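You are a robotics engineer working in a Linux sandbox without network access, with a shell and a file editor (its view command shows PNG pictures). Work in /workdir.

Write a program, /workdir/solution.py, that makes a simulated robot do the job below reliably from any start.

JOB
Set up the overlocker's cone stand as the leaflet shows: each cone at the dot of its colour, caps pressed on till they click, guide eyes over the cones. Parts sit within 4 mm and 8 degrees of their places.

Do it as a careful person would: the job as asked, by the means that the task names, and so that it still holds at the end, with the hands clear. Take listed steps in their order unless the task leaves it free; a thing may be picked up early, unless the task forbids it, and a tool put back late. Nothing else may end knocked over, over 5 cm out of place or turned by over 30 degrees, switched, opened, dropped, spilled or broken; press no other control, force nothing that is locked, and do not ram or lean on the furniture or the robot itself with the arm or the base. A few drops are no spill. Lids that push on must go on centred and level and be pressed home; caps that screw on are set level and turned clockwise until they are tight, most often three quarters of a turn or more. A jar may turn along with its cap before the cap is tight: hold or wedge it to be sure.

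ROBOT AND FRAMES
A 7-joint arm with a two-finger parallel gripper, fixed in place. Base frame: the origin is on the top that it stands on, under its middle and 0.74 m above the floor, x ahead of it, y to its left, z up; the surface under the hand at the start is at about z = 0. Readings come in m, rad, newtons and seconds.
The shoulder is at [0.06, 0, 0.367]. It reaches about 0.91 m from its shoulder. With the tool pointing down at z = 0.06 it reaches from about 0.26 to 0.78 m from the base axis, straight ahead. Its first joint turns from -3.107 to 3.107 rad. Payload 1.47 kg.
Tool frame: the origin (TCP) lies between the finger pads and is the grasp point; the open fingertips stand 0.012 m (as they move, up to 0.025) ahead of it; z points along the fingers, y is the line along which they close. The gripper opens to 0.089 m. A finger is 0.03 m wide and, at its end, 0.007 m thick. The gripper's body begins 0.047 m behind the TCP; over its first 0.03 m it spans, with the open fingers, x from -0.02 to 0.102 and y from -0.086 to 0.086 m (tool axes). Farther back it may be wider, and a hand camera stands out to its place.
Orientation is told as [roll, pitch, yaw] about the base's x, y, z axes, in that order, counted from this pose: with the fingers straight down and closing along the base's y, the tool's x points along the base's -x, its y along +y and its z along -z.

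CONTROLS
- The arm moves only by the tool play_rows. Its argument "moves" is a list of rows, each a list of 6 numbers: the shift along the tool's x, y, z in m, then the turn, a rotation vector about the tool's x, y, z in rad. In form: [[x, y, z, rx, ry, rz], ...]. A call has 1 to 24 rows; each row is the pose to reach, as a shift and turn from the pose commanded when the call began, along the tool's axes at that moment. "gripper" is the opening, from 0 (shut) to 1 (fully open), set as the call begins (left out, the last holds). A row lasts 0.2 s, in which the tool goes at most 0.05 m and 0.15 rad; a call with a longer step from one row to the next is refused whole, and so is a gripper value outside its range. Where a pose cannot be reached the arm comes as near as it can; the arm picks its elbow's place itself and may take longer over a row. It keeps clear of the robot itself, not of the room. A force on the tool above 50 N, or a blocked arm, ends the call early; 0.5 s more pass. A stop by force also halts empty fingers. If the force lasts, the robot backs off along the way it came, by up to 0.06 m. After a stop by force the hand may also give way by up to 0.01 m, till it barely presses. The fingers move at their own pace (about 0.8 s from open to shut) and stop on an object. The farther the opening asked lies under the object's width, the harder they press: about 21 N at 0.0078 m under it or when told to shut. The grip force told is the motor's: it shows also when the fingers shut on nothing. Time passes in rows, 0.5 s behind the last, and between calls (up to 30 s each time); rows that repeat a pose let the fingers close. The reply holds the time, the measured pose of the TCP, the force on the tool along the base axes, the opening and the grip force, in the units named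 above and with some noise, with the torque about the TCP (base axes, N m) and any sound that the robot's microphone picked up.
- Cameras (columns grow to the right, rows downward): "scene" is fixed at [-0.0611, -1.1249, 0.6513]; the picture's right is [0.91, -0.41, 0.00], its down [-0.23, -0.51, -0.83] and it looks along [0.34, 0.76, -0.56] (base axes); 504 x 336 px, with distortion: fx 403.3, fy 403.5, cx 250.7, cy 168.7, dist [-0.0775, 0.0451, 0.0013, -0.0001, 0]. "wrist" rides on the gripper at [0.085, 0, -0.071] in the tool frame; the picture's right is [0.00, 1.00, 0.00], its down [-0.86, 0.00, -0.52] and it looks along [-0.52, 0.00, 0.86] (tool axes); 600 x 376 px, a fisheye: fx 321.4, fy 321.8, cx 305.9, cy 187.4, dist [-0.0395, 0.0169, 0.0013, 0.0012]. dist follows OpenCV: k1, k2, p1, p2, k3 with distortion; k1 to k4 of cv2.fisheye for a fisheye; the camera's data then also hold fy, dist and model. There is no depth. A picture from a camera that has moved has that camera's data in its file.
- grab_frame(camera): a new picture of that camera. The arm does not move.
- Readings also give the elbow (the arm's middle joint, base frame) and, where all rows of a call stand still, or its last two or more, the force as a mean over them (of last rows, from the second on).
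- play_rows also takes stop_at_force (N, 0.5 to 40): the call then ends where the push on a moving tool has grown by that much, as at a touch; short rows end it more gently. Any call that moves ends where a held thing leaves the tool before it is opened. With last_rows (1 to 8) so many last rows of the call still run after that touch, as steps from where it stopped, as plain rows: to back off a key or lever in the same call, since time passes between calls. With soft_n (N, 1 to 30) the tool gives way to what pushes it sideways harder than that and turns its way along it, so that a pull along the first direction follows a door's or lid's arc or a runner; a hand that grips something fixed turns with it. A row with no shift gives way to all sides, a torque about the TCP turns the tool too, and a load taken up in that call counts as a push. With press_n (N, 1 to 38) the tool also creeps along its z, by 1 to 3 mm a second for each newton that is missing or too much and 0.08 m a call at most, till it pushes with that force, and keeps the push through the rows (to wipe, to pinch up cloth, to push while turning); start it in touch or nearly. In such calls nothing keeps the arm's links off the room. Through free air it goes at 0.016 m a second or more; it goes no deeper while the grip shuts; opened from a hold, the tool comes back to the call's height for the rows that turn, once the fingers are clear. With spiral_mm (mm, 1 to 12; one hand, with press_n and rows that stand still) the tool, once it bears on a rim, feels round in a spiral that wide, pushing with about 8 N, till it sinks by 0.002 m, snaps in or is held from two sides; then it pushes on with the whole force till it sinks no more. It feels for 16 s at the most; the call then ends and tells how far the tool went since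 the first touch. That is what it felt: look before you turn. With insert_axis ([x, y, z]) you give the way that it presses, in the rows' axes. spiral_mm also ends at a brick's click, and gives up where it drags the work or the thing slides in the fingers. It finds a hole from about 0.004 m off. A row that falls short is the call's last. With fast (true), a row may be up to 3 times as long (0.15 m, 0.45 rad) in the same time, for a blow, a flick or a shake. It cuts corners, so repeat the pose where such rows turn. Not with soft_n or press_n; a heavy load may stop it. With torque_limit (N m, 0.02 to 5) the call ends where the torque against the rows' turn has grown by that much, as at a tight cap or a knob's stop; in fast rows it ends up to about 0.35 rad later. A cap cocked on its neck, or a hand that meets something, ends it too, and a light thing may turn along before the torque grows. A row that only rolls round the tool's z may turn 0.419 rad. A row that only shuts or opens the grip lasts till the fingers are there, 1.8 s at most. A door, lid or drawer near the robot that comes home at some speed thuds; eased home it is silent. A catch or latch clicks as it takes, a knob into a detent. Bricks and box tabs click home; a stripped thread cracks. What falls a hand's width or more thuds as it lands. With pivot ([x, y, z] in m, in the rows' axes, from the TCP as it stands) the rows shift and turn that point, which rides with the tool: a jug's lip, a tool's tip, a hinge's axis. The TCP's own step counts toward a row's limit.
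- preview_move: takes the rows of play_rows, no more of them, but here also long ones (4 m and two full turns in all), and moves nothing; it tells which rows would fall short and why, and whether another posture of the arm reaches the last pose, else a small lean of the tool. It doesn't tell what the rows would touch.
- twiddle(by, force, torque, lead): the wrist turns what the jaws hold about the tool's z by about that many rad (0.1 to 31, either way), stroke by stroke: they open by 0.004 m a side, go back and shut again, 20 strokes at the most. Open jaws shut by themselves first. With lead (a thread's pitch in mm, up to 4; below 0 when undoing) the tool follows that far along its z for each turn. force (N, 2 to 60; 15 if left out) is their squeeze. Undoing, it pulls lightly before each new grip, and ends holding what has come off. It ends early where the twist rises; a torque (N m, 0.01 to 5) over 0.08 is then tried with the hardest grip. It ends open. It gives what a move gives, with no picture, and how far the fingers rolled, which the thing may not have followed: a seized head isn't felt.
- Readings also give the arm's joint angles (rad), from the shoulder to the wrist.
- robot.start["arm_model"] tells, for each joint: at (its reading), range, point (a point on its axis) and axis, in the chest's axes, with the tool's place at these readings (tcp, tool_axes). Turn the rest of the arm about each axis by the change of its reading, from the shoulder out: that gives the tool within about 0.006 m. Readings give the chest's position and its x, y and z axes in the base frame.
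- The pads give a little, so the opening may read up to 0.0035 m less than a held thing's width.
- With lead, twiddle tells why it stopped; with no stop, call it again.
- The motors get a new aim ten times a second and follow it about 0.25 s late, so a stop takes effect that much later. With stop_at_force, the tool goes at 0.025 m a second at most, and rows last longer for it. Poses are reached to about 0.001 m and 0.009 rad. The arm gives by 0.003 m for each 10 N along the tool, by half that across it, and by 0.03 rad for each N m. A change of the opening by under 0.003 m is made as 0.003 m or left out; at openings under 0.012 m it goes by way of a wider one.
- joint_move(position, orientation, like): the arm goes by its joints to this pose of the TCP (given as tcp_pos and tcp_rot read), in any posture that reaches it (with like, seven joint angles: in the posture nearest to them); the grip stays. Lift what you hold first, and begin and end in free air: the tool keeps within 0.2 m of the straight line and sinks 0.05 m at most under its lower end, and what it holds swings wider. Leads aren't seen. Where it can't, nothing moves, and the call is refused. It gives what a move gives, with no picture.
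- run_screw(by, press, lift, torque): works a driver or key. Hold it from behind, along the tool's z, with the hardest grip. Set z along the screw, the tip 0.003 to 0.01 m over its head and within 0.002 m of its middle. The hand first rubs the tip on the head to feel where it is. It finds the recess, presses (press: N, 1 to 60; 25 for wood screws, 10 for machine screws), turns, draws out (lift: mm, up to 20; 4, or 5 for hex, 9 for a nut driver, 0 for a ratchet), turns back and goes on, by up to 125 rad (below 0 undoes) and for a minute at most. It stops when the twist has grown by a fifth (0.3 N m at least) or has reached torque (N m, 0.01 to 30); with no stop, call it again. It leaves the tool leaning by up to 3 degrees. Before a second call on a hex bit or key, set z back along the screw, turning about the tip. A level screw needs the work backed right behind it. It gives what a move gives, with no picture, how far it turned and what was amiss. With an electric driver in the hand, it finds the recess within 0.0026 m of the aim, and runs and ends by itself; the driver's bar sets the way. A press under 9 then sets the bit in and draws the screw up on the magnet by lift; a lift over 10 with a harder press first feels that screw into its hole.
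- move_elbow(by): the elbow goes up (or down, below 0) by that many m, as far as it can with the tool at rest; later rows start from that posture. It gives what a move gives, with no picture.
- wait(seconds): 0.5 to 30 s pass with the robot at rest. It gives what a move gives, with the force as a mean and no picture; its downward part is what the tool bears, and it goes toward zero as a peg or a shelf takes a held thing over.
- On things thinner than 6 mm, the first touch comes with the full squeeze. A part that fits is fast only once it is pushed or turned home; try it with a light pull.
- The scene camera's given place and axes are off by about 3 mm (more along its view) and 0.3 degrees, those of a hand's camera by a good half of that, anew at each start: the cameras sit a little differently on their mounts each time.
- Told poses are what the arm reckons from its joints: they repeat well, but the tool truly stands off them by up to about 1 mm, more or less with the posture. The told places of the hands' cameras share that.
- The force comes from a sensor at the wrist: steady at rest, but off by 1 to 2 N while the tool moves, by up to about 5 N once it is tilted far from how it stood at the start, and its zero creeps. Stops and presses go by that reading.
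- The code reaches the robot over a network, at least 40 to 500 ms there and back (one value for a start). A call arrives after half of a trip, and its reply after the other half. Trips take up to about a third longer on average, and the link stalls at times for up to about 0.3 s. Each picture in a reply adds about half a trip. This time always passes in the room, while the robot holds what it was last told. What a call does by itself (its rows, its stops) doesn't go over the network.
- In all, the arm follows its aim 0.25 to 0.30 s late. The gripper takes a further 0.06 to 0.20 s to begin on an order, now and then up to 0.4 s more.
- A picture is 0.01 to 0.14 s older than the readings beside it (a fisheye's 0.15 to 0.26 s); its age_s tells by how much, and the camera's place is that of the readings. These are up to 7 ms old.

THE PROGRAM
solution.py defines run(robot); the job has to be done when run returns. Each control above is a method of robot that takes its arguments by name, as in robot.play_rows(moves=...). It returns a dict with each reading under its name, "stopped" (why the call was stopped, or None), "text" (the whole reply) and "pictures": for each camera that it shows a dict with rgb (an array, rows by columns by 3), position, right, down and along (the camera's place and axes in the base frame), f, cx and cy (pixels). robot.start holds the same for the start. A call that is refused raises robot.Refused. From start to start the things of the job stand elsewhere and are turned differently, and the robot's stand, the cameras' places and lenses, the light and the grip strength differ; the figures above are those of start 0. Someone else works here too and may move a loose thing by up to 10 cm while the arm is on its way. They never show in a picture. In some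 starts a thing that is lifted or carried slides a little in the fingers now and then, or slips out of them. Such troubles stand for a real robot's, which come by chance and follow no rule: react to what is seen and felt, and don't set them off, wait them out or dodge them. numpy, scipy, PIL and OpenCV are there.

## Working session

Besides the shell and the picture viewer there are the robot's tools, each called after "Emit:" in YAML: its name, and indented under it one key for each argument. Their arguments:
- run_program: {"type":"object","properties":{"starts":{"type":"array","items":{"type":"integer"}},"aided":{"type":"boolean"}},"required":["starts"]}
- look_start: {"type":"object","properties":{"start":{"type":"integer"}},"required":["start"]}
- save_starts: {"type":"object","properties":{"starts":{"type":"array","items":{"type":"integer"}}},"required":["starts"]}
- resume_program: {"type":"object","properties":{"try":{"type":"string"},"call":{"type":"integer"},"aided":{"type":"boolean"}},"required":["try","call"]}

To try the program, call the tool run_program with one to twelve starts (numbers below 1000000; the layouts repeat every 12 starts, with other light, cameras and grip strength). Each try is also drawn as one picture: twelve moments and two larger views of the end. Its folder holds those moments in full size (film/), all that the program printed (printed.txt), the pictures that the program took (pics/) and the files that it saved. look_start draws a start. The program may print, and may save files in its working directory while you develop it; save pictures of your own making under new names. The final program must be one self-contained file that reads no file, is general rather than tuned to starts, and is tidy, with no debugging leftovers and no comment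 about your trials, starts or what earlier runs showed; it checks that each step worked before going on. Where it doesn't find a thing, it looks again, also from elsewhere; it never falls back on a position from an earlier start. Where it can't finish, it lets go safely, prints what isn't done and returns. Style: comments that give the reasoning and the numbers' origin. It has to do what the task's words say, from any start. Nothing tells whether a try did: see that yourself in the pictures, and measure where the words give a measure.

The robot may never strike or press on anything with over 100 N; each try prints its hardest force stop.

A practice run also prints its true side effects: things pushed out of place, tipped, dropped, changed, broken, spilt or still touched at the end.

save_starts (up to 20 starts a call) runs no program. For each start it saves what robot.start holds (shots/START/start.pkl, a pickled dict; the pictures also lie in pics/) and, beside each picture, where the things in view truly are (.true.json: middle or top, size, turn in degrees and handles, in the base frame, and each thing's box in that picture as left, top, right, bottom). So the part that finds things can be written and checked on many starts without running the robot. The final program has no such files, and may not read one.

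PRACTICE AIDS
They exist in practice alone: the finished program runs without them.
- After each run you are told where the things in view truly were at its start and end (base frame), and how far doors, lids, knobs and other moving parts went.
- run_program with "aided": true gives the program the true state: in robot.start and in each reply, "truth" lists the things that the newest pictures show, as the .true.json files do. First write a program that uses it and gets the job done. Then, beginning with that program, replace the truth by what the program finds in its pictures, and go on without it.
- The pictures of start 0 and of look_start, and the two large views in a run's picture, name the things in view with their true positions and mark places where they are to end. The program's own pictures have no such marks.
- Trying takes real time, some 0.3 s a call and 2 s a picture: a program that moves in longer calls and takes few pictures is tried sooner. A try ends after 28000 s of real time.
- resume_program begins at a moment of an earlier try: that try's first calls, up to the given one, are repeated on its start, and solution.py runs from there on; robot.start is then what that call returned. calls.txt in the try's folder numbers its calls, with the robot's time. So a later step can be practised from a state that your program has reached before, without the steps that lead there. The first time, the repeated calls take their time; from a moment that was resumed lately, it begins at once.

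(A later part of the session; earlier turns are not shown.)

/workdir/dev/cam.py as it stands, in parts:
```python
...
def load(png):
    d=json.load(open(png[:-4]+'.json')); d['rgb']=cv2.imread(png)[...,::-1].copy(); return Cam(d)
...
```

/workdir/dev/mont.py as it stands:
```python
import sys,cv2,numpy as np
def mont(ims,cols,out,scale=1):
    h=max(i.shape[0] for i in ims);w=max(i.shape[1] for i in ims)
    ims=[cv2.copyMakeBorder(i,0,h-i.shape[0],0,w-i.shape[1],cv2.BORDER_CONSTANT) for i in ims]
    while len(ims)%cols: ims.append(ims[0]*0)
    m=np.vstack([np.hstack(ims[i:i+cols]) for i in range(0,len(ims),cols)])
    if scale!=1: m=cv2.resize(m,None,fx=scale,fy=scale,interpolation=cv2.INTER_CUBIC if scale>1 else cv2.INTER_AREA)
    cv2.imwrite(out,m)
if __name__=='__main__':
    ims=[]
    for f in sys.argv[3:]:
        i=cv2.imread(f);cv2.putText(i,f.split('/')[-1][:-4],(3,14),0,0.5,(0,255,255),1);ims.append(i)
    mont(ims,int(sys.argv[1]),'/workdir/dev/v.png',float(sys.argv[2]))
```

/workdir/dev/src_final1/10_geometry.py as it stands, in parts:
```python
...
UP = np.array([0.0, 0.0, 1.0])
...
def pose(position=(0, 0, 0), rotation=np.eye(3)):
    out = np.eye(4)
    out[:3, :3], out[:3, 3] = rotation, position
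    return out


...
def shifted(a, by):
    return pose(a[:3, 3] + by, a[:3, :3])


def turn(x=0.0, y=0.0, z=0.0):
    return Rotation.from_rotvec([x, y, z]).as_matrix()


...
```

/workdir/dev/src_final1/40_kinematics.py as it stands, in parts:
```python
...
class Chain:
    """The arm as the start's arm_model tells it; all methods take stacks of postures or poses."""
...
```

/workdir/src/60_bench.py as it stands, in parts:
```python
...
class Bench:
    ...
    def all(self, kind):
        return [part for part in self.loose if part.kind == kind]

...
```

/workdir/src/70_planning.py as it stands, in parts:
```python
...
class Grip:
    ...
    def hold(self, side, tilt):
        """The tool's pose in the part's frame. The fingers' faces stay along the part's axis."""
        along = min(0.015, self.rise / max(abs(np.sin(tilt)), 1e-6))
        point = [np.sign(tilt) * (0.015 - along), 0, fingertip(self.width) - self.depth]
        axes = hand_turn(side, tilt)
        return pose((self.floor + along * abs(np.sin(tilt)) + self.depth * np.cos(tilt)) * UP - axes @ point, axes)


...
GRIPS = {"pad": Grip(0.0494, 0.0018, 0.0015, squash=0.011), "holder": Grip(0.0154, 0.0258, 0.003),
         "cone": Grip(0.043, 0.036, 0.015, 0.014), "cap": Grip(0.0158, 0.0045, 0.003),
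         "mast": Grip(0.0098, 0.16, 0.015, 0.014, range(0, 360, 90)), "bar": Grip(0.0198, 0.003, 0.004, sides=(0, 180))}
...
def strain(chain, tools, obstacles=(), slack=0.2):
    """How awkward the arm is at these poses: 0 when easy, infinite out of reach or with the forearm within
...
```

```bash
cd /workdir; cat src/80_job.py
```

```text
# ---------------------------------------------------------------- the job

TRIES = 7
# How far past its place a part is lowered to feel its seat. Of the mast's length in the fingers the least is known.
OVERRUN = {"pad": 0, "holder": 0.004, "cone": 0.004, "cap": 0.004, "mast": 0.02, "bar": 0.008}


def name_of(step):
    kind, pin = step
    return kind if pin is None else f"{kind} on pin {pin + 1}"


class Job:
    def __init__(self, robot):
        self.arm, self.bench, self.load = Arm(robot), Bench(), None
        self.setbacks = (Setback, robot.Refused)
        # The steps finished, and the tool poses at which the present step has failed.
        self.done, self.tried = [], []

    # ------------------------------------------------------------ getting about

    def hull(self, opening=0.0):
        points = hull(max(self.arm.width, opening))
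        return np.vstack([points, apply(self.load.hold, self.load.part.shape.skin)]) if self.load else points

    def travel(self, stacks, opening=None):
        """Goes to the last pose of the first stack that the arm gets to. A twisted arm is unwound first, with
        a part in the hand only if it has to be."""
        if self.arm.twisted() and not self.load:
            self.unwind()
        for stack in itertools.islice(stacks, 10):
            if self.follow(stack, opening) or (self.arm.twisted() and self.unwind() and self.follow(stack, opening)):
                return stack
        return None

    def follow(self, stack, opening=None):
        """Goes to the stack's last pose, if there is a clear route that the robot can follow. True if the
        forearm also clears the rest of the stack from the posture in which the arm then finds itself."""
        arm, things = self.arm, self.bench.things()
        options = {} if opening is None else {"gripper": share_of(opening)}
        path = route(arm, stack[-1], self.hull(opening or 0.0), things)
        if not (path and arm.allows(path + list(stack[::-1]))):
            note("no route", path is None, polar(stack[-1]))
            return False
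        for first in range(0, len(path), 9):
            if not arm.play(path[first:first + 9], rest=2 * (first + 9 >= len(path)), **options):
                raise Setback("the arm stopped on its way" if arm.holds() or not self.load else "the part slipped out")
            self.straighten()
        ahead = arm.chain.solve(np.asarray(stack), np.tile(arm.joints, (len(stack), 1)), upright=0)[0]
        note("elbow room %.3f" % elbow_room(arm.chain, ahead, things).min())
        return elbow_room(arm.chain, ahead, things).min() > 0.003

    def swing(self, goal):
        """Goes by the joints to the elbow-up posture of a pose, if the hand stays 15 mm clear of everything."""
        arm = self.arm
        plain = arm.chain.plain(goal[None])[0][0]
        way = arm.chain.forward(np.linspace(arm.joints, plain, 25))[0]
        note("swing", arm.joints.round(2), plain.round(2), room(way, self.hull(), self.bench.things()).min())
        return room(way, self.hull(), self.bench.things()).min() > 0.015 and arm.swing_to(goal, plain)

    def straighten(self):
        """Where the upper arm stands upright, rows let the elbow drift aside, and the plans assume that it is
        on top. Caught early, a move by the joints brings it back while the hand strays by only 1 or 2 cm."""
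        arm, goal = self.arm, self.arm.aim
        if abs(arm.joints[2]) > 0.6:
            if not self.swing(goal):
                arm.raise_elbow()
            arm.go(goal, rest=0)

    def unwind(self):
        """Brings the arm to its plainest posture, high over everything."""
        for height, lean in ((0.36, 0), (0.36, 1), (0.45, 0)):
            azimuth, _, _, side, tilt, _ = polar(self.arm.aim)
            if (self.follow([from_polar(azimuth, 0.45, height, side, lean * tilt)])
                    and self.swing(from_polar(azimuth, 0.45, height, 0))):
                return True
        return False

    def withdraw(self, by=0.06):
        """Leaves the table straight up or back along the fingers, whichever has more room."""
        arm, things = self.arm, self.bench.things()
        start = shifted(arm.aim, 0.004 * UP)
        ways = [[start] + straight(start, end, 0.02) for end in (backed(start, by), shifted(start, by * UP))]
        return arm.play(max(ways, key=lambda way: min(room(way[1:], self.hull(), things).min(), 0.01)
                            - np.isinf(strain(arm.chain, way[-1:], things)[0])))

    # ------------------------------------------------------------ looking

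    def look(self):
        arm, load = self.arm, self.load
        view = View(arm.picture("wrist"), [(fingers(arm.width), arm.tool)])
        view.pose = view.told @ self.bench.mount
        if load:
            view.hand.append((load.part.shape, arm.tool @ load.hold))
        return view

    def tour(self, places, sides=(0.0,)):
        """Yields pictures from above of these places, with the camera turned to each of the sides in turn. Wide
        open, the fingers hide the least. Where the elbow has no room behind the column, it looks from further out."""
        for place, side in zip(places, itertools.cycle(sides)):
            poses = ([overlook(place, side * share, further)] for further in (0, 0.1) for share in (1, 0.5, 0))
            if self.travel(poses, FULL_OPENING) is not None:
                yield self.look()

    def view_stand(self):
        """Two pictures of the stand from opposite sides. Where it is not, it is looked for: in the fixed
        camera's picture, and then by a fan of views round the arm, close in because the walls are not known."""
        arm, bench = self.arm, self.bench
        here = polar(arm.aim)[0]
        fan = sorted(np.arange(-1.4, 1.5, 0.7), key=lambda azimuth: abs(azimuth - here))
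        others = itertools.chain([None], self.tour(from_polar(azimuth, 0.33, 0, 0)[:3, 3] for azimuth in fan))
        views = []
        for other in others:
            if bench.stand is None or views:
                scene = View(arm.picture("scene"))
                if not bench.find_stand([scene] + ([other] if other else views or [self.look()])):
                    continue
            views = list(self.tour([bench.stand[:3, 3]] * 2, (-1.6, 1.6)))
            # The fixed camera's 0.3 degrees come to 20 mm on the table, so these views may have to find it anew.
            for anew in (False, True):
                if (not anew or bench.find_stand(views)) and any([bench.sight_stand(view) for view in views]):
                    return views
        raise Setback("the stand is not to be seen")

    def along_stand(self, places):
        """Places along the row of pins, on both sides of which the parts lie; the nearer end comes first."""
        places = [apply(self.bench.stand, (u, -0.02, 0)) for u in places]
        ends = [np.linalg.norm(place - self.arm.aim[:3, 3]) for place in (places[0], places[-1])]
        return places if ends[0] < ends[1] else places[::-1]

    def survey(self):
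        arm, bench = self.arm, self.bench
        # The hand starts hardly higher than the leaflet, and its last joint may be too near its stop for any route.
        arm.go(shifted(arm.aim, max(0, 0.32 - arm.aim[2, 3]) * UP), rest=0)
        arm.roll_back()
        self.unwind()
        views = self.view_stand()
        # A view takes in about 0.3 m to either side; four of them cover a metre of table twice over.
        for view in self.tour(self.along_stand((-0.34, -0.12, 0.12, 0.34))):
            bench.sight_stand(view)
            views.append(view)
        for view in views:
            view.pose = view.told @ bench.mount
        bench.read_stand(views)
        if np.isnan(bench.hues).any() or any(same_hue(*pair) for pair in itertools.combinations(bench.hues, 2)):
            raise Setback("the dots' colours are not clear")
        bench.find_missing(views, bench.stand[:3, 3], 0.55)
        self.hunt()
        bench.homes = [part.pose[:3, 3] * [1, 1, 0] for part in bench.loose]

    def hunt(self):
        """Looks for missing parts, upright or not: round where they were last, then all over the table, each
        time from a new side. The longer it takes, the less clear a find has to be."""
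        bench, views = self.bench, []
        for side, near, least in ((0.0, True, 0.8), (1.5, True, 0.74), (0.0, False, 0.72), (-1.2, False, 0.62)):
            note("missing", {kind: bench.missing(kind) for kind in COUNT if bench.missing(kind)})
            if not any(map(bench.missing, COUNT)):
                bench.gaps = []
                return
            if near:
                # Two views 0.22 m apart tell a part's height to about a millimetre.
                gaps = bench.gaps[-2:]
                places = [place + turn(z=heading(place - AXIS) + side) @ (0, aside, 0)
                          for place in gaps for aside in (-0.11, 0.11)]
                areas = [(place, 0.3) for place in gaps]
            else:
                places, areas = self.along_stand((-0.45, -0.23, 0, 0.23, 0.45)), [(bench.stand[:3, 3], 0.7)]
            new = list(self.tour(places, (side - 0.5, side + 0.5)))
            views += new
            bench.review(new)
            for middle, reach in areas:
                bench.find_missing(views, middle, reach, least)

    # ------------------------------------------------------------ taking a part

    def take(self, part, grip, stacks):
        """Grasps the part by the first of the stacks that the hand gets to, and lifts it. False if there is none."""
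        arm, bench = self.arm, self.bench
        stack = self.travel(stacks, grip.open)
        if stack is None:
            return False
        note("== fetch", part.kind, part.pose[:3, 3], polar(stack[0]), "astray" if part.astray else "")

        # Someone may have moved things meanwhile: the part is checked, and at a first try its neighbours too.
        view, planned = self.look(), part.pose
        near = [other for other in bench.loose if other is not part and not self.tried
                and np.linalg.norm(other.middle - part.middle) < 0.15 and bench.in_plain_view(other, view, 11)]
        self.tried.append(stack[0])
        if not all([bench.recheck(one, [view]) for one in [part] + near]):
            raise Setback("a part is not where it was")
        goal = part.pose @ inverse(planned) @ stack[0]
        reached = arm.go(backed(goal, 0.05), rest=0) and arm.feel(goal, 4)
        if part.astray and not reached and gap(arm.tool, goal)[0] < 0.004:
            # Its height is less sure: the fingers may touch the table just short of the goal.
            arm.go(shifted(arm.tool, 0.002 * UP))
        elif not reached or gap(arm.tool, goal)[0] > 0.003:
            self.withdraw(0.1)
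            bench.lose(part)
            raise Setback("the hand did not get down to the part")

        arm.grip(grip.shut)
        # The opening reads within 3.5 mm of a held part's width; a crooked pinch makes it wider.
        least, most = grip.width - grip.squash - 0.0035, grip.width + 0.0035
        if not arm.holds() or not least < arm.width < most + 0.004 * part.astray:
            arm.grip(grip.open)
            self.withdraw(0.1)
            bench.lose(part)
            raise Setback("the fingers did not shut on the part")
        self.tried.pop()
        bench.loose.remove(part)
        self.load = Load(part, arm.tool, grip)
        in_block = part.kind == "mast" and not part.astray
        if not ((not in_block or arm.go(shifted(arm.aim, BLOCK_TOP * UP), 0.005)) and self.withdraw() and arm.holds()):
            raise Setback("the part did not come up with the hand")
        return True

    def fetch(self, step):
        """Takes the nearest part that suits the step, by a grasp with which it can also be put in its place."""
        arm, bench, (kind, pin) = self.arm, self.bench, step
        seat = bench.stand @ bench.seat(step)
        for shifts in range(4):
            parts = [part for part in bench.all(kind) if kind != "cone" or same_hue(part.hue, bench.hues[pin])]
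            parts.sort(key=lambda part: np.linalg.norm(part.middle - seat[:3, 3]))
            for part in parts:
                others, grip = bench.things(part), GRIPS[kind]
                if not part.astray:
                    stacks = grasps(arm.chain, part, others, self.tried)
                elif kind == "mast" and (shifts or part.doubt is LIES and part.middle[2] < 0.007 and part.merit > 0.8):
                    # It cannot stand on the table, so it goes to its socket from where it lies flat and in plain view.
                    stacks = pinchings(arm.chain, part, PINCHES[kind][0], grip.open, None, others, self.tried)
                else:
                    continue
                if self.take(part, grip, (stack for stack in itertools.islice(stacks, 200) if exists(placings(
                        arm.chain, kind, Load(part, stack[0], grip).hold, seat, ENTRIES[kind], others)))):
                    return
            neighbours = [other for other in bench.loose if other.kind not in (kind, "block", "mast")
                          and any(np.linalg.norm(other.middle - part.middle) < 0.12 for part in parts)]
            if shifts == 3 or not (any(map(self.shift, parts + neighbours)) or any(map(self.drag, parts))
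                                   or any(map(self.sweep, parts))):
                break
        raise Setback(f"no {kind} is to be seen where the hand can take it")

    def shift(self, part):
        """Moves a part that is astray or hemmed in to an open place: upright if the hand can turn it that far,
        else resting so that it can next time. False if the hand finds no way to take it."""
        chain, others, spots = self.arm.chain, self.bench.things(part), self.bench.free_spots(part)
        # In a narrow gap the fingers make do with 3 mm a side, three times the error of the part's place.
        for rest, play, pinch in itertools.product(RESTS[part.kind], (0.007, 0.003), PINCHES[part.kind]):
            grip = Grip(pinch[1], pinch[0][2], 0, squash=GRIPS[part.kind].squash, play=play)
            stacks = itertools.islice(pinchings(chain, part, pinch, grip.open, rest, others, self.tried), 30)
            if self.take(part, grip, (stack for stack in stacks
                                      if exists(restings(chain, Load(part, stack[0], grip), rest, spots, others)))):
                self.set_down()
                self.hunt()
                return True
        return False

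    def drag(self, part):
        """Draws a part that no pinch reaches away from what it lies against. A tall, upright one would topple."""
        arm, bench = self.arm, self.bench
        # Fingertips 26 mm apart sit 4 mm deep astride a lying cone, so that it cannot roll out from under them.
        low, opening = part.astray or part.kind in ("pad", "bar"), 0.026 * (part.kind == "cone")
        stack = self.travel(draggings(arm.chain, part, opening, bench.things(part), self.tried), opening) if low else None
< truncated lines 264-265 >
... False
        note("== drag", part.kind, part.middle, polar(stack[0]), (stack[1] - stack[0])[:3, 3])
        self.tried.append(stack[0])
        if bench.recheck(part, [self.look()]):
            if not arm.feel(stack[0], step=0.003):
                # A free part slides with about as much as it is pressed. From 8 N on, a jammed one takes the stand along.
                arm.press_down(4, 3)
                arm.press_down(4, 12, (stack[1] - stack[0])[:3, 3], stop_at_force=7)
            self.withdraw()
            bench.lose(part)
        self.hunt()
        return True

    def sweep(self, part):
        """Brings back a part that has got beyond the fingers' reach, which ends near 0.85 m from the arm's axis.
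        The bar is free till the last step, and held between its outer eyes it reaches 0.2 m further."""
        arm, bench, grip = self.arm, self.bench, GRIPS["bar"]
        bar = next((bar for bar in bench.all("bar") if bar is not part and not bar.astray), None)
        if bar is None or np.linalg.norm(part.middle - AXIS) < 0.8 or (part.kind == "mast" and not part.astray):
            return False
        others = [thing for thing in bench.things(bar) if thing[1] is not part.pose]
        stacks = grasps(arm.chain, bar, bench.things(bar), self.tried, (-0.072, 0.072))
        if not self.take(bar, grip, (stack for stack in stacks
                                     if exists(sweepings(arm.chain, Load(bar, stack[0], grip), part, others)))):
            return False
        stack = self.travel(sweepings(arm.chain, self.load, part, others))
        if stack is not None:
            note("== sweep", part.kind, part.middle, polar(stack[0]), (stack[2] - stack[0])[:3, 3])
            if arm.feel(stack[0]):
                arm.feel(stack[2], 5)
            self.withdraw()
            bench.lose(part)
        self.set_down()
        self.hunt()
        return True

    # ------------------------------------------------------------ setting a part down

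    def hover(self, seat, entry):
        """Brings the part over its place. Gives the tool's pose at which it is to be let go."""
        arm, load = self.arm, self.load
        stack = self.travel(placings(arm.chain, load.part.kind, load.hold, seat, entry, self.bench.things()))
        if stack is None or not arm.holds():
            raise Setback("the part could not be brought to its place")
        note("== place", load.part.kind, seat[:3, 3], polar(stack[0]), "foot", (stack[0] @ load.hold)[2, 3])
        return stack[0]

    def peck(self, low):
        """Taps about the place until the part sinks, each time where the hole is now likeliest. The mast has
        play and is held far from its foot, so it would follow a spiral rather than slide under it."""
        arm, load = self.arm, self.load
        level, spots = arm.tool[2, 3], grid(0.005, 0.0002)
        for _ in range(40):
            load.misses.append((arm.tool @ load.hold)[:2, 3])
            apart = spots[:, None, :2] + (low @ load.hold)[:2, 3] - load.misses
            note("peck", (arm.tool @ load.hold - low @ load.hold)[:2, 3] * 1e3, (arm.tool[2, 3] - level) * 1e3)
            # The aim is good to about 1.5 mm, and a hole takes the part from about 0.5 mm off.
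            chance = (np.exp(-(spots ** 2).sum(1) / (2 * 0.0015 ** 2))
                      * np.prod(1 - 0.9 * np.exp(-(apart ** 2).sum(2) / (2 * 0.0005 ** 2)), 1))
            above = shifted(low, spots[chance.argmax()] + (level + 0.002 - low[2, 3]) * UP)
            # The arm gets there only to within a millimetre, so the spot aimed at is struck off as well.
            load.misses.append((above @ load.hold)[:2, 3])
            arm.play([shifted(arm.aim, (level + 0.002 - arm.aim[2, 3]) * UP), above])
            # A hard push on the rim would tip the mast in the fingers, so only a part that begins to sink gets more.
            arm.feel(shifted(above, -0.006 * UP), step=0.0015)
            if level - 0.0025 < arm.tool[2, 3] < level - 0.001:
                arm.feel(shifted(arm.aim, -0.003 * UP), step=0.001)
            if arm.tool[2, 3] < level - 0.0025 or not arm.holds():
                return True
        return False

    def lower(self, low, entry, catch):
        """Lowers the part from over its place to the tool's pose `low`. It can catch as far down as the height
        `catch`; there the hand feels round for the hole. If it finds none, the part is lifted off again."""
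        arm, load, kind = self.arm, self.load, self.load.part.kind
        foot = (low @ load.hold)[2, 3]
        over = shifted(low, (entry + HOVER - foot) * UP)
        # A part that has slid down in the fingers meets its seat that much sooner. So any touch that comes
        # well below the last catch will do: from there the part can only sink home.
        past = catch - foot - min(0.014, 0.4 * (catch - foot))
        arm.go(over, rest=0)
        for attempt in range(7):
            if not arm.holds():
                raise Setback("the part slipped out")
            end = shifted(arm.aim, (low[2, 3] - OVERRUN[kind] - arm.aim[2, 3]) * UP)
            slow = min(arm.aim[2, 3] - low[2, 3] - (catch - foot - 0.006), arm.aim[2, 3] - end[2, 3])
            if (slow < 0.002 or arm.feel(shifted(arm.aim, -slow * UP), step=0.002)) and arm.aim[2, 3] > end[2, 3] + 0.001:
                arm.feel(end)
            note("foot", (arm.tool @ load.hold - low @ load.hold)[:3, 3] * 1e3)
            level = arm.tool[2, 3]
            if level - low[2, 3] < 0.005:
                break
            # A stop comes late, and the catch may have given way meanwhile.
            arm.feel(shifted(arm.aim, -0.005 * UP), step=0.001)
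            if arm.tool[2, 3] < level - 0.003:
                continue
            if level - low[2, 3] < past:
                break
            if kind in ROUND and attempt < 4:
                arm.press_down(5, 3, spiral_mm=4)
                note("spiral", (arm.tool @ load.hold - low @ load.hold)[:3, 3] * 1e3)
                if arm.tool[2, 3] - low[2, 3] < 0.005:
                    break
            elif not self.peck(low):
                break
        # Nothing guides a mast or a bar that is let go in the air: they must have met their seat.
        if arm.tool[2, 3] - low[2, 3] < past and (kind in ROUND or arm.tool[2, 3] > end[2, 3] + 0.0012):
            return True
        arm.go(shifted(arm.aim, (over[2, 3] - arm.aim[2, 3]) * UP), 0.01)
        return False

    def release(self, entry):
        """Opens a little, and rises till the fingers are over the pin and the part."""
        arm, load = self.arm, self.load
        foot = (arm.tool @ load.hold)[:3, 3]
        self.load = None
        self.bench.gaps.append(foot)
        arm.grip(load.grip.loose)
        # A pad springs round and slides down. If the fingers still find it, they work it over the shoulder.
        for _ in range(3 * (load.part.kind == "pad")):
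            arm.grip(load.grip.shut)
            note("stuck", arm.holds())
            if not arm.holds():
                break
            arm.press_down(5, 3, spiral_mm=2)
            arm.grip(load.grip.loose)
        arm.go(shifted(arm.aim, max(entry + HOVER - foot[2], 0.06) * UP), 0.02, rest=2)

    def place(self, step):
        bench, entry = self.bench, ENTRIES[step[0]]
        for _ in range(3):
            planned = bench.stand
            low = self.hover(planned @ bench.seat(step), entry)
            view = self.look()
            if not bench.sight_stand(view):
                raise Setback("the stand is not where it was")
            # The camera shares the arm's error in this posture, so the stand as seen from here is what counts.
            here = fit([view], STAND, bench.stand, RECKONING, bench.on_stand(), reaches=(3, 2, 1.5)).pose
            mouth = (*bench.seat(step)[:2, 3], entry)
            off = apply(here, mouth) - apply(planned, mouth)
            note("pin off", off * 1e3)
            reached = self.lower(shifted(low, off * [1, 1, 0]), entry, CATCHES[step[0]])
            bench.loosen(0.0002)
            if reached:
                break
        else:
            raise Setback("the part does not go into its place")
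        self.release(entry)
        view = self.look()
        bench.sight_stand(view, [(SHAPES[step[0]], bench.stand @ bench.seat(step))])
        if not self.accept(step, [view]):
            raise Setback("the part is not to be seen in its place")

    def accept(self, step, views):
        where = self.bench.seated(step, views)
        if where is not None:
            self.bench.mounted[step], self.bench.gaps = where, []
        return where is not None

    def press(self, step):
        """Presses a cap home with the shut fingertips, straight down, harder and harder till it clicks."""
        arm, bench = self.arm, self.bench
        top = apply(bench.stand @ bench.seat(step), CAP_HEIGHT * UP) + fingertip(0) * UP
        stacks = [[pose(top + rise * UP, hand_turn(side)) for rise in (0, 0.03)] for side in np.radians(range(0, 360, 30))]
        stack = self.travel(ranked(arm.chain, stacks, np.zeros(len(stacks)), hull(0), bench.things(step), 0.002), 0.0)
        if stack is None:
            raise Setback("the hand does not get over the cap")
        note("== press", step)
        arm.go(shifted(stack[0], 0.009 * UP))
        arm.feel(shifted(stack[0], -0.001 * UP), step=0.002)
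        note("cap top", (arm.tool - stack[0])[:3, 3] * 1e3)
        # Push fits take 5 to about 35 N; 38 N is the most that the robot presses with.
        for force in (14, 26, 38):
            if arm.clicks:
                break
            arm.press_down(force, 7)
            note("pressed", force, (arm.tool - stack[0])[:3, 3] * 1e3, arm.clicks)
        arm.go(stack[-1], 0.02)
        if not arm.clicks:
            raise Setback("the cap did not click")

    # ------------------------------------------------------------ when things go wrong

    def set_down(self):
        """Sets the part in the hand down in the open, in the handiest way of resting that the hand can give it."""
        arm, bench, load = self.arm, self.bench, self.load
        part, spots = load.part, bench.free_spots()
        stack = self.travel(itertools.chain.from_iterable(itertools.islice(
            restings(arm.chain, load, rest, spots, bench.things()), 4) for rest in RESTS[part.kind]))
        if stack is None or not arm.holds():
            raise Setback("the part could not be set down")
        note("== set down", part.kind, stack[0][:3, 3], polar(stack[0]), lean_of(stack[0] @ load.hold))
        arm.feel(stack[0], step=0.003)
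        where = arm.tool @ load.hold
        part = Part(part.kind, laid(part.shape, where[:3, :3], apply(where, part.shape.centre)), doubt=LIES)
        self.load = None
        bench.loose.append(part)
        arm.grip(wide_open(load))
        self.withdraw(0.08)
        # How it came to rest has to be seen. Only a bar on its end is too tall and thin to be spotted.
        if part.middle[2] < 0.1:
            bench.lose(part)

    def put_back(self):
        """Empties the hand: a part that is still in it is set down, the mast where it was taken from."""
        arm, load = self.arm, self.load
        if load and not arm.holds():
            self.let_go()
        elif load and load.part.kind == "mast" and not load.part.astray:
            if not self.lower(self.hover(load.part.pose, BLOCK_TOP), BLOCK_TOP, BLOCK_TOP):
                raise Setback("the mast does not go back into its block")
            self.release(BLOCK_TOP)
        elif load:
            self.set_down()

    def let_go(self):
        """Opens where the hand is, and rises over the pins. A part is first lowered onto whatever is under it."""
        arm, load = self.arm, self.load
        if arm.holds():
            arm.feel(shifted(arm.aim, -apply(arm.aim, self.hull())[:, 2].min() * UP))
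        self.load = None
        self.bench.gaps.append(apply(arm.tool @ load.hold, load.part.shape.centre))
        arm.grip(load.grip.loose)
        arm.go(shifted(arm.aim, max(0.05, PIN_TOP + 0.05 - arm.aim[2, 3]) * UP), 0.02)

    def recover(self, step):
        """Takes stock with an empty hand: where the stand is, whether the part is on it, where the others are.
        Parts that have fallen over are set up again before they get in the way."""
        bench, kind = self.bench, step[0]
        self.put_back()
        self.unwind()
        views = self.view_stand()
        seat = (bench.stand @ bench.seat(step))[:2, 3]
        if step not in bench.mounted and any(np.linalg.norm(place[:2] - seat) < 0.04 for place in bench.gaps):
            self.accept(step, views)
        bench.review(views)
        self.hunt()
        # A part that is nowhere on the table may have dropped onto a pin.
        for other in STEPS:
            if other[0] == kind and other not in bench.mounted and bench.missing(kind):
                self.accept(other, views)
        for _ in range(5):
            strays = [part for part in bench.loose if part.astray and part.kind != "mast"]
            # What lies on the plate would get under the next part, so it has to go even if no pinch reaches it.
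            if not (any(map(self.shift, strays)) or any(map(self.drag, filter(bench.on_plate, strays)))):
                break

    def persist(self, what, action, recovery=None):
        for attempt in range(TRIES):
            try:
                if attempt and recovery:
                    recovery()
                return action()
            except self.setbacks as why:
                print(f"{what}: {why}")
                note("!! setback", what, why)
        raise Setback(f"{what} failed {TRIES} times")

    def carry_out(self, step):
        if step not in self.bench.mounted:
            self.arm.clicks = 0
            self.fetch(step)
            self.place(step)
        if step[0] == "cap" and not self.arm.clicks:
            self.press(step)

    def assemble(self):
        self.persist("survey", self.survey)
        for step in STEPS:
            self.tried = []
            self.persist(name_of(step), lambda: self.carry_out(step), lambda: self.recover(step))
            self.done.append(step)
        # All else is held by the caps or holds the bar, and is partly out of sight by now.
        views = self.view_stand()
        self.done = [step for step in STEPS if step[0] not in ("cap", "bar") or self.bench.seated(step, views) is not None]


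def run(robot):
    robot = Spy(robot)
    job = Job(robot)
    try:
        job.assemble()
    except job.setbacks as why:
        print(f"Giving up: {why}")
        with contextlib.suppress(*job.setbacks):
            job.put_back()
        with contextlib.suppress(*job.setbacks):
            if job.load:
                job.let_go()
            job.unwind()
    left = [name_of(step) for step in STEPS if step not in job.done]
    print("Not done: " + ", ".join(left) if left else "The cone stand is set up.")
```

```bash
cd /workdir; ls shots | tr '\n' ' '; python3 - <<'E'
import json,glob,numpy as np
for s in range(12):
    fs=glob.glob(f'shots/{s}/pics/*true.json')
    seen={}
    for f in fs:
        d=json.load(open(f))
        things=d if isinstance(d,list) else d.get('things',d)
        for t in things:
            p=t.get('middle') or t.get('top')
            seen[t['name']]=p
    rs=sorted(((round(float(np.hypot(p[0]-0.06,p[1])),2),n) for n,p in seen.items() if p and any(k in n for k in('cap','cone','pad','holder','mast','bar','felt'))),reverse=True)[:5]
    print(s,rs)
E
```

```text
0 1 10 11 2 3 4 45 49 5 50 51 52 53 54 55 56 57 58 59 6 60 61 62 63 64 65 66 69 7 8 9 0 []
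1 []
2 []
3 []
4 []
5 []
6 []
7 []
8 []
9 []
10 []
11 []
```

View /workdir/runs/034_start104/film.png

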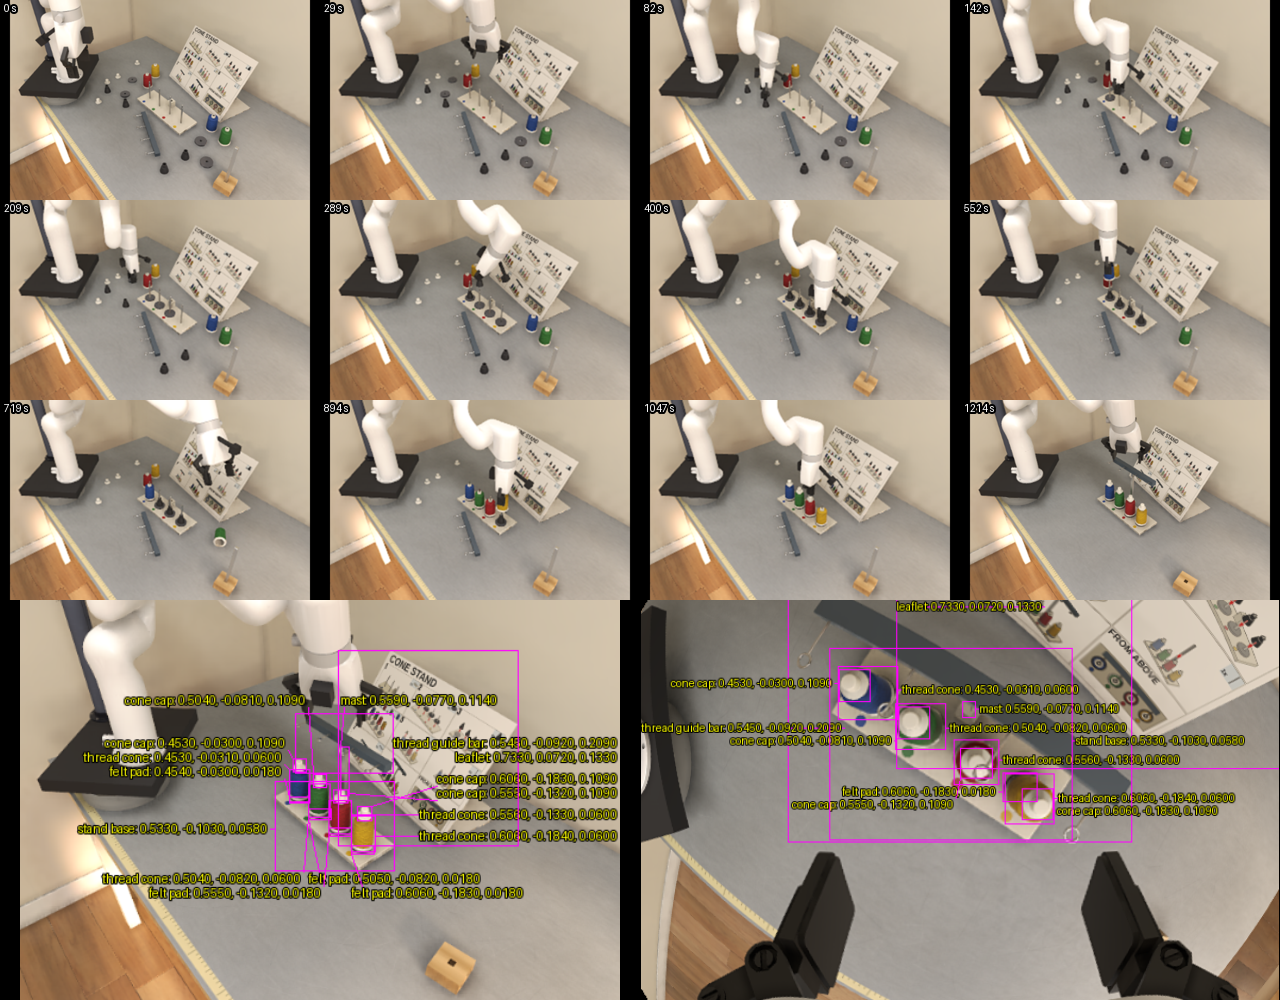

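```bash
cd /workdir; ls shots/0 shots/0/pics; python3 - <<'E'
import json,glob,numpy as np
f=glob.glob('shots/0/**/*true.json',recursive=True)[0]
d=json.load(open(f)); print(type(d), str(d)[:600])
E
cat /tmp/reach2.py; sed -n 1,60p dev/lib.py
```

```text
shots/0:
pics
start.pkl

shots/0/pics:
000_scene.json
000_scene.png
000_scene.true.json
000_wrist.json
000_wrist.png
000_wrist.true.json
<class 'dict'> {'time_s': 0.0, 'things': [{'name': 'felt pad', 'centre': [0.31, -0.124, 0.004], 'size': [0.05, 0.05, 0.008], 'yaw': -84.0, 'tilt': 0, 'foot_top_z': [0.0, 0.008], 'box': [508, 150, 533, 178]}, {'name': 'cone holder', 'centre': [0.196, -0.13, 0.019], 'size': [0.033, 0.033, 0.038], 'yaw': -74.0, 'tilt': 0, 'foot_top_z': [0.0, 0.038], 'box': [524, 90, 551, 115]}, {'name': 'thread cone', 'centre': [0.434, -0.571, 0.038], 'size': [0.05, 0.05, 0.076], 'yaw': -67.0, 'tilt': 0, 'foot_top_z': [0.0, 0.076], 'box': [241, 216, 275, 263]}, {'name': 'felt pad', 'centre': [0.256, -0.56, 0.004], 'size': [0.05
import sys; sys.path.insert(0,'/workdir/dev')
from lib import *
start=pickle.load(open(glob.glob('/workdir/shots/*/start.pkl')[0],'rb'))
chain=Chain(start)
bar=Part('bar',pose((0.337,0.134,0),turn(z=np.radians(-143))))
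grip=GRIPS['bar']
for r in (0.86,0.9,0.93,0.96,0.99):
    part=Part('cap',pose((0.06+r,0,0))); t=time.time()
    for st in grasps(chain,bar,[(MOUNT,np.eye(4))],[],(-0.072,0.072)):
        s=next(sweepings(chain,Load(bar,st[0],grip),part,[]),None)
        if s is not None:
            print(r,'grasp',polar(st[0]),'sweep',polar(s[0]),(s[2]-s[0])[:3,3],'%.1fs'%(time.time()-t)); break
    else: print(r,'none','%.1fs'%(time.time()-t))
import glob,json,os,sys,pickle,time
_files=sorted(glob.glob('/workdir/src/*.py'))
def note(*a): pass
for _f in _files: exec(compile(open(_f).read(),_f,'exec'))
from mont import mont
np.set_printoptions(precision=4,suppress=True,linewidth=200)
def pic(png):
    d=json.load(open(png[:-4]+'.json')); d['rgb']=cv2.imread(png)[...,::-1].copy(); return d
_a=np.array([-0.5164,0,0.8564]);_a/=np.linalg.norm(_a)
CAM_IN_TOOL=pose([0.085,0,-0.071],np.array([[0,1,0],np.cross(_a,[0,1,0]),_a]).T)
def loadview(png,width=0.0888):
    v=View(pic(png)); v.name=png
    if v.fisheye:
        v.tool=v.told@inverse(CAM_IN_TOOL)
        if 'fingers' in globals(): v.hand=[(fingers(width),v.tool)]
    return v
def runview(run,n,width=0.0888,cam='wrist'): return loadview(glob.glob('/workdir/runs/%03d_*/pics/%03d_%s.png'%(run,n,cam))[0],width)
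def draw(view,items,s=3,blockers=(),box=None,pad=14,gain=1.0):
    im=cv2.resize(view.rgb.astype(np.uint8)[...,::-1],None,fx=s,fy=s,interpolation=cv2.INTER_CUBIC)
    im=(255*(im/255.)**(1/gain)).astype(np.uint8); allp=[]
    for shape,where in items:
        o=Outline(view,shape,where,[b for b in blockers if b[1] is not where])
        if not len(o.points): continue
        m,t=o.nearest_edges(1.5); allp.append(o.pixels)
        for p,mm,tt in zip(o.pixels,m,t):
            c=(0,255,0) if tt>0.1 and abs(mm)<1 else (0,0,255)
            cv2.circle(im,tuple(int(round(x)) for x in (p+.5)*s-.5),1 if s>2 else 0,c,-1)
    if box and allp:
        P=np.vstack(allp);lo=np.maximum(P.min(0)-pad,0).astype(int)*s;hi=(P.max(0)+pad).astype(int)*s
        im=im[lo[1]:hi[1],lo[0]:hi[0]]
    return im
```

```bash
cd /workdir; python3 - <<'E'
import json,glob,numpy as np
for s in range(12):
    seen=[]
    for f in glob.glob(f'shots/{s}/pics/*true.json'):
        for t in json.load(open(f))['things']:
            p=t.get('centre')
            if p is None: continue
            e=(round(float(np.hypot(p[0]-0.06,p[1])),2),t['name'].split()[-1])
            if (e,tuple(p)) not in seen: seen.append((e,tuple(p)))
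    print(s,sorted((e for e,_ in seen if e[1] not in('leaflet',)),reverse=True)[:6])
E
grep -n "AXIS =" src/*.py; ls runs/034_start109/film; grep -n "" runs/034_start109/calls.txt | sed -n 385,402p | cut -c1-120
```

```text
0 [(0.77, 'cone'), (0.72, 'pad'), (0.72, 'mast'), (0.68, 'cone'), (0.61, 'holder'), (0.59, 'pad')]
1 [(0.72, 'cap'), (0.71, 'cap'), (0.7, 'cone'), (0.68, 'pad'), (0.66, 'holder'), (0.62, 'cone')]
2 [(0.81, 'mast'), (0.8, 'cone'), (0.72, 'cone'), (0.7, 'pad'), (0.69, 'holder'), (0.67, 'holder')]
3 [(0.79, 'mast'), (0.77, 'cone'), (0.71, 'pad'), (0.65, 'cone'), (0.62, 'pad'), (0.6, 'holder')]
4 [(0.76, 'cone'), (0.74, 'mast'), (0.72, 'pad'), (0.64, 'cone'), (0.61, 'pad'), (0.6, 'holder')]
5 [(0.82, 'cap'), (0.74, 'cone'), (0.7, 'pad'), (0.7, 'cap'), (0.66, 'cone'), (0.63, 'holder')]
6 [(0.82, 'mast'), (0.82, 'cone'), (0.74, 'pad'), (0.71, 'holder'), (0.7, 'cone'), (0.65, 'pad')]
7 [(0.81, 'mast'), (0.81, 'cone'), (0.79, 'pad'), (0.7, 'cone'), (0.67, 'holder'), (0.65, 'pad')]
8 [(0.84, 'mast'), (0.77, 'cone'), (0.75, 'pad'), (0.7, 'cone'), (0.68, 'pad'), (0.67, 'holder')]
9 [(0.77, 'cone'), (0.77, 'cap'), (0.71, 'pad'), (0.68, 'cone'), (0.68, 'cap'), (0.61, 'pad')]
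10 [(0.8, 'cap'), (0.75, 'cone'), (0.71, 'cap'), (0.7, 'pad'), (0.7, 'holder'), (0.67, 'cone')]
11 [(0.75, 'mast'), (0.69, 'cone'), (0.66, 'pad'), (0.65, 'holder'), (0.59, 'cone'), (0.57, 'pad')]
src/20_shapes.py:49:AXIS = np.array([0.06, 0.0, 0.0])
00_0s.png
01_31s.png
02_55s.png
03_105s.png
04_149s.png
05_215s.png
06_274s.png
07_384s.png
08_531s.png
09_697s.png
10_777s.png
11_874s.png
385:385 718.0 s play_rows
386:386 720.5 s play_rows
387:387 720.8 s grab_frame
388:388 721.6 s preview_move
389:389 724.1 s play_rows
390:390 726.7 s play_rows
391:391 729.3 s play_rows
392:392 730.7 s play_rows
393:393 730.9 s grab_frame
394:394 736.1 s preview_move
395:395 738.5 s play_rows
396:396 741.5 s joint_move
397:397 742.0 s preview_move
398:398 744.6 s play_rows
399:399 746.9 s play_rows
400:400 747.2 s grab_frame
401:401 747.9 s preview_move
402:402 750.5 s play_rows
```

```bash
cd /workdir; cat src/00_head.py; cat src/50_arm.py; grep -n "BAR\b\|\"bar\"" src/20_shapes.py
```

```text
"""Sets up the overlocker's cone stand in the leaflet's order: on each of the four pins a felt pad, a holder,
the cone of the dot's colour and a cap pressed on till it clicks; then the mast, and on it the guide bar.

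Things are found by fitting their known shapes to the edges in pictures, mostly those of the hand's camera.
Grasps and routes are planned against the same shapes. Each part is looked at just before it is taken, lowered
by feel, and looked at again in its place. After a setback the robot takes stock anew and tries again.

Lengths are in m, angles in rad and forces in N. A pose is a 4 x 4 matrix in the base frame unless told otherwise.
"""

# ---------------------------------------------------------------- moving the arm

class Setback(Exception):
    """A step did not work out; the job goes on with another look and another try."""


class Arm:
    """The robot's calls, with the last readings and the pose last commanded, from which rows count."""

    def __init__(self, robot):
        self.robot, self.chain = robot, Chain(robot.start)
        self.clicks = 0
        self._read(robot.start, None)

    def _read(self, reply, aim):
        self.reply, self.joints, self.width = reply, np.array(reply["joint angles"]), reply["width"]
        self.clicks += any(sound in str(reply.get("heard")) for sound in ("snap", "click"))
        self.tool = pose(reply["tcp_pos"], Rotation.from_euler("xyz", reply["tcp_rot"]).as_matrix() @ DOWN)
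        # Poses are reached to 1 mm and 0.009 rad. A wider gap means that the robot has given up the aim or
        # that the reckoning has drifted.
        if aim is None or reply["stopped"] or np.any(np.array(gap(aim, self.tool)) > (0.0013, 0.009)):
            aim = self.tool
        self.aim = aim

    def rows(self, poses):
        local = inverse(self.aim) @ np.asarray(poses)
        spins = rotvec(local[:, :3, :3])
        # Past half a turn a rotation vector flips; the one that goes on the same way round is wanted.
        for before, spin in zip(spins, spins[1:]):
            if np.linalg.norm(spin - before) > np.pi:
                spin -= 2 * np.pi * unit(spin)
        return np.c_[local[:, :3, 3], spins].tolist()

    def play(self, poses, rest=1, **options):
        """Goes through the poses and stays for `rest` more rows. False if the robot stopped on the way."""
        poses = list(poses) + [poses[-1]] * rest
        while poses:
            # 18 rows of 0.12 rad stay well under half a turn, near which rotation vectors are touchy.
            some, poses = poses[:18], poses[18:]
            self._read(self.robot.play_rows(moves=self.rows(some), **options), some[-1])
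            if self.reply["stopped"]:
                return False
        return True

    def go(self, goal, step=0.04, **options):
        return self.play(straight(self.aim, goal, step), **options)

    def feel(self, goal, force=3.0, step=0.004):
        """Creeps to the goal, and stops at a touch. True if nothing was in the way. A stop comes about a
        row late, so the step is also how far the tool pushes on."""
        start, way = self.aim, unit(goal[:3, 3] - self.aim[:3, 3])
        free = self.go(goal, step, rest=0, stop_at_force=force)
        on_line = pose(start[:3, 3] + way * (way @ (self.tool - start)[:3, 3]), goal[:3, :3])
        if not free and np.all(np.array(gap(on_line, self.tool)) < (0.003, 0.02)):
            self.aim = on_line
        return free

    def press_down(self, force, rows, stroke=(0, 0, 0), **options):
        """Bears straight down with that force for so many rows, and meanwhile makes the stroke, if any."""
        poses = [shifted(self.aim, share * np.asarray(stroke)) for share in np.arange(1, rows + 1) / rows]
        self.play(poses, press_n=force, insert_axis=(-self.aim[2, :3]).tolist(), **options)

    def grip(self, opening):
        self.play([self.aim], gripper=share_of(opening))

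    def holds(self):
        """Whether the fingers press on something other than each other."""
        return self.reply["grip_force"] > 1.5 and self.width > 0.004

    def allows(self, poses):
        """The robot's own word on reach and on meeting itself."""
        poses = np.asarray(poses)
        some = poses[np.unique(np.linspace(0, len(poses) - 1, 24).round().astype(int))]
        return "would fall short" not in self.robot.preview_move(moves=self.rows(some))

    def twisted(self):
        """Whether the elbow has swung far aside, or the wrist has flipped on passing its straight position."""
        return abs(self.joints[2]) > 1 or abs(self.joints[4] - self.chain.plain(self.aim[None])[0][0, 4]) > 1.8

    def swing_to(self, goal, posture):
        angles = Rotation.from_matrix(goal[:3, :3] @ DOWN).as_euler("xyz")
        try:
            self._read(self.robot.joint_move(position=goal[:3, 3].tolist(), orientation=angles.tolist(),
                                             like=posture.tolist()), goal)
        except self.robot.Refused:
            return False
        return not self.reply["stopped"]

    def roll_back(self):
        """Rolls the hand about its own axis till the last joint is in the middle of its range."""
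        self.go(self.aim @ pose(rotation=turn(z=-self.joints[6])))

    def raise_elbow(self):
        self._read(self.robot.move_elbow(by=0.2), self.aim)

    def picture(self, camera):
        return self.robot.grab_frame(camera=camera)["pictures"][camera]


def share_of(opening):
    return float(np.clip(opening / FULL_OPENING, 0, 1))


33:    "bar": Shape([Box((-0.1216, -0.0099, 0), (0.1216, 0.0099, 0.0177), foot=False)]
```

```bash
cd /workdir; sed -n 1,75p src/20_shapes.py; cat > /tmp/reach3.py <<'E'
import sys; sys.path.insert(0,'/workdir/dev')
from lib import *
start=pickle.load(open(glob.glob('/workdir/shots/*/start.pkl')[0],'rb'))
chain=Chain(start)
grip=GRIPS['bar']
# max inward share per tilt / radius
for contact in (0.085,0.105):
  for r in (0.87,0.9,0.93,0.96,0.99):
    row=[]
    for side,tilt in [(0,t) for t in (0,-0.35,-0.65,-0.95,-1.25)]+[(np.pi,0.35),(np.pi,0.65)]:
        tool=pose((-0.072,0,0))@grip.hold(side,tilt)
        best=-1
        mid=np.array([0.06+r,0,0])
        for yaw in np.radians(range(0,360,3)):
            axes=turn(z=yaw); way=axes[:,1]
            st=pose(mid+axes@(-contact,-0.035,0.003),axes)@tool
            if way[0]<0 and np.isfinite(strain(chain,[st,shifted(st,0.06*UP),shifted(st,0.12*way)])).all(): best=max(best,-way[0])
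        row.append(round(best,2))
    print(contact,r,row)
E
python3 /tmp/reach3.py
```

```text
# ---------------------------------------------------------------- the kit
# Sizes come from fitting these shapes to close pictures of the parts (good to about 0.3 mm). Each part has
# its origin in the middle of its foot. The stand's origin is on the table under the middle of the pin row,
# with x along the row and y towards the mast's socket.

PIN_X = (-0.108, -0.036, 0.036, 0.108)
PLATE_TOP, PIN_SHOULDER, PIN_TOP = 0.0142, 0.0991, 0.1151
DOT_Y, DOT_RADIUS = -0.0365, 0.0072
SOCKET_Y, SOCKET_TOP = 0.042, 0.046
CAP_HEIGHT, MAST_LENGTH, MAST_REST, BLOCK_TOP = 0.02, 0.2, 0.006, 0.03

STAND = Shape(
    [Box((-0.1497, -0.048, 0.003), (0.1497, 0.0573, 0.0129), foot=False),
     Box((-0.012, SOCKET_Y - 0.012, PLATE_TOP), (0.012, SOCKET_Y + 0.012, SOCKET_TOP))]
    + [solid for x in PIN_X for solid in (
        Round(PLATE_TOP, PIN_SHOULDER, 0.0037, at=(x, 0)),
        Round(PIN_SHOULDER, PIN_TOP - 0.001, 0.00257, at=(x, 0), rims=(False, False)),
        Round(PIN_TOP - 0.001, PIN_TOP, 0.00257, 0.0016, at=(x, 0), rims=(False, True)))],
    [((0, SOCKET_Y, SOCKET_TOP), 0.0051, False)] + [((x, DOT_Y, PLATE_TOP), DOT_RADIUS, True) for x in PIN_X])

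SHAPES = {
    "pad": Shape([Round(0, 0.0072, 0.0248)], [((0, 0, 0.0078), 0.0041, True)]),
    "holder": Shape([Round(0, 0.0238, 0.0162, 0.0109), Round(0.0238, 0.0378, 0.0077)],
                    [((0, 0, 0.0378), 0.0041, True)]),
    "cone": Shape([Round(0, 0.0042, 0.0251, rims=(False, True)),
                   Round(0.0042, 0.0644, 0.0227, 0.0204, rims=(False, True), domed=True),
                   Round(0.0644, 0.0683, 0.0194, 0.0084, rims=(False, False)), Round(0.0683, 0.0756, 0.0084)],
                  [((0, 0, 0.0756), 0.0045, True)]),
    "cap": Shape([Round(0, 0.0024, 0.015), Round(0.0024, 0.019, 0.008, rims=(False, False)),
                  Round(0.019, CAP_HEIGHT, 0.008, 0.0074, rims=(False, True))]),
    "mast": Shape([Box((-0.0048, -0.0048, 0), (0.0048, 0.0048, MAST_LENGTH))]),
    # The wire eyes reach 42 mm towards -y, like the pins from the socket; their rings are too thin to fit.
    "bar": Shape([Box((-0.1216, -0.0099, 0), (0.1216, 0.0099, 0.0177), foot=False)]
                 + [Box((x - 0.001, -0.035, 0.013), (x + 0.001, -0.0099, 0.0145), foot=False) for x in PIN_X],
                 [((0, 0, 0), 0.0051, False)], [Round(0.013, 0.015, 0.007, at=(x, -SOCKET_Y)) for x in PIN_X]),
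    "block": Shape([Box((-0.03, -0.03, 0), (0.03, 0.03, BLOCK_TOP), foot=False)]),
}
# The leaflet is an A3 card that leans back by 30 degrees; its origin is the middle of its lower edge. Its
# place is found to about 8 mm, so the hand keeps clear of a slab that much larger.
LEAFLET_LEAN = 0.52
LEAFLET = Shape([Box((-0.21, 0, 0), (0.21, 0.001, 0.297))], unseen=[Box((-0.218, -0.006, 0), (0.218, 0.04, 0.305))])
# The stand sits in the middle of a 1.4 x 0.85 m table. A wall runs along the table's back, and there may be one
# 0.2 m off either end; the wrist of a tilted hand reaches that far.
WALLS = Shape([Box((-1.5, 0.43, 0), (1.5, 1, 1.5)), Box((-1.5, -1, 0), (-0.89, 1, 1.5)), Box((0.89, -1, 0), (1.5, 1, 1.5))],
              spacing=1)

# ---------------------------------------------------------------- the robot's own shape

AXIS = np.array([0.06, 0.0, 0.0])
# The black board that the arm stands on, with its pedestal and the pole behind; and the arm's own column.
MOUNT = Shape([Box((-0.137, -0.130, 0.066), (0.135, 0.177, 0.108)), Round(0, 0.066, 0.118),
               Round(0.108, 1.2, 0.04, at=(-0.1, 0.14))])
COLUMN = Shape([Round(0.108, 0.122, 0.064, at=AXIS), Round(0.122, 0.42, 0.05, at=AXIS)])
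FULL_OPENING = 0.0889
CAMERA_AT = np.array([0.085, 0, -0.071])


def fingertip(opening):
    """How far the fingertips stand ahead of the TCP: they swing on 55 mm links, upright at a 17.8 mm gap."""
    return np.sqrt(0.055 ** 2 - (opening / 2 - 0.0089) ** 2) - 0.03


def fingers(opening):
    """Both fingers with their links, in the tool frame."""
    half, tip = opening / 2, fingertip(opening)
    spans = ((0.016, half, half + 0.007, tip - 0.039, tip),
             (0.012, half, half + 0.011, tip - 0.039, tip - 0.014),
             (0.016, half + 0.003, half + 0.020, tip - 0.055, tip - 0.037),
             (0.016, min(0.014, half), half + 0.012, -0.08, tip - 0.05),
             (0.009, half + 0.003, half + 0.034, tip - 0.068, tip - 0.047),
             (0.007, 0.03, half + 0.042, -0.098, tip - 0.062))
    return Shape([Box((-x, side * y0, z0), (x, side * y1, z1)) for x, y0, y1, z0, z1 in spans for side in (-1, 1)])


# Palm, housing, wrist, the box on the hand's back, and the camera with its strut (tool frame). The points of
0.085 0.87 [-1, np.float64(0.54), np.float64(0.63), np.float64(0.67), -1, np.float64(0.54), np.float64(0.63)]
0.085 0.9 [-1, np.float64(0.41), np.float64(0.54), np.float64(0.54), -1, np.float64(0.41), np.float64(0.54)]
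0.085 0.93 [-1, np.float64(0.21), np.float64(0.45), np.float64(0.45), -1, -1, np.float64(0.45)]
0.085 0.96 [-1, -1, np.float64(0.26), np.float64(0.36), -1, -1, np.float64(0.26)]
0.085 0.99 [-1, -1, -1, np.float64(0.21), -1, -1, -1]
0.105 0.87 [np.float64(0.26), np.float64(0.59), np.float64(0.67), np.float64(0.67), np.float64(0.67), np.float64(0.59), np.float64(0.67)]
0.105 0.9 [-1, np.float64(0.5), np.float64(0.59), np.float64(0.63), -1, np.float64(0.5), np.float64(0.59)]
0.105 0.93 [-1, np.float64(0.31), np.float64(0.5), np.float64(0.5), -1, np.float64(0.31), np.float64(0.5)]
0.105 0.96 [-1, np.float64(0.1), np.float64(0.36), np.float64(0.41), -1, -1, np.float64(0.36)]
0.105 0.99 [-1, -1, np.float64(0.21), np.float64(0.26), -1, -1, np.float64(0.21)]
```

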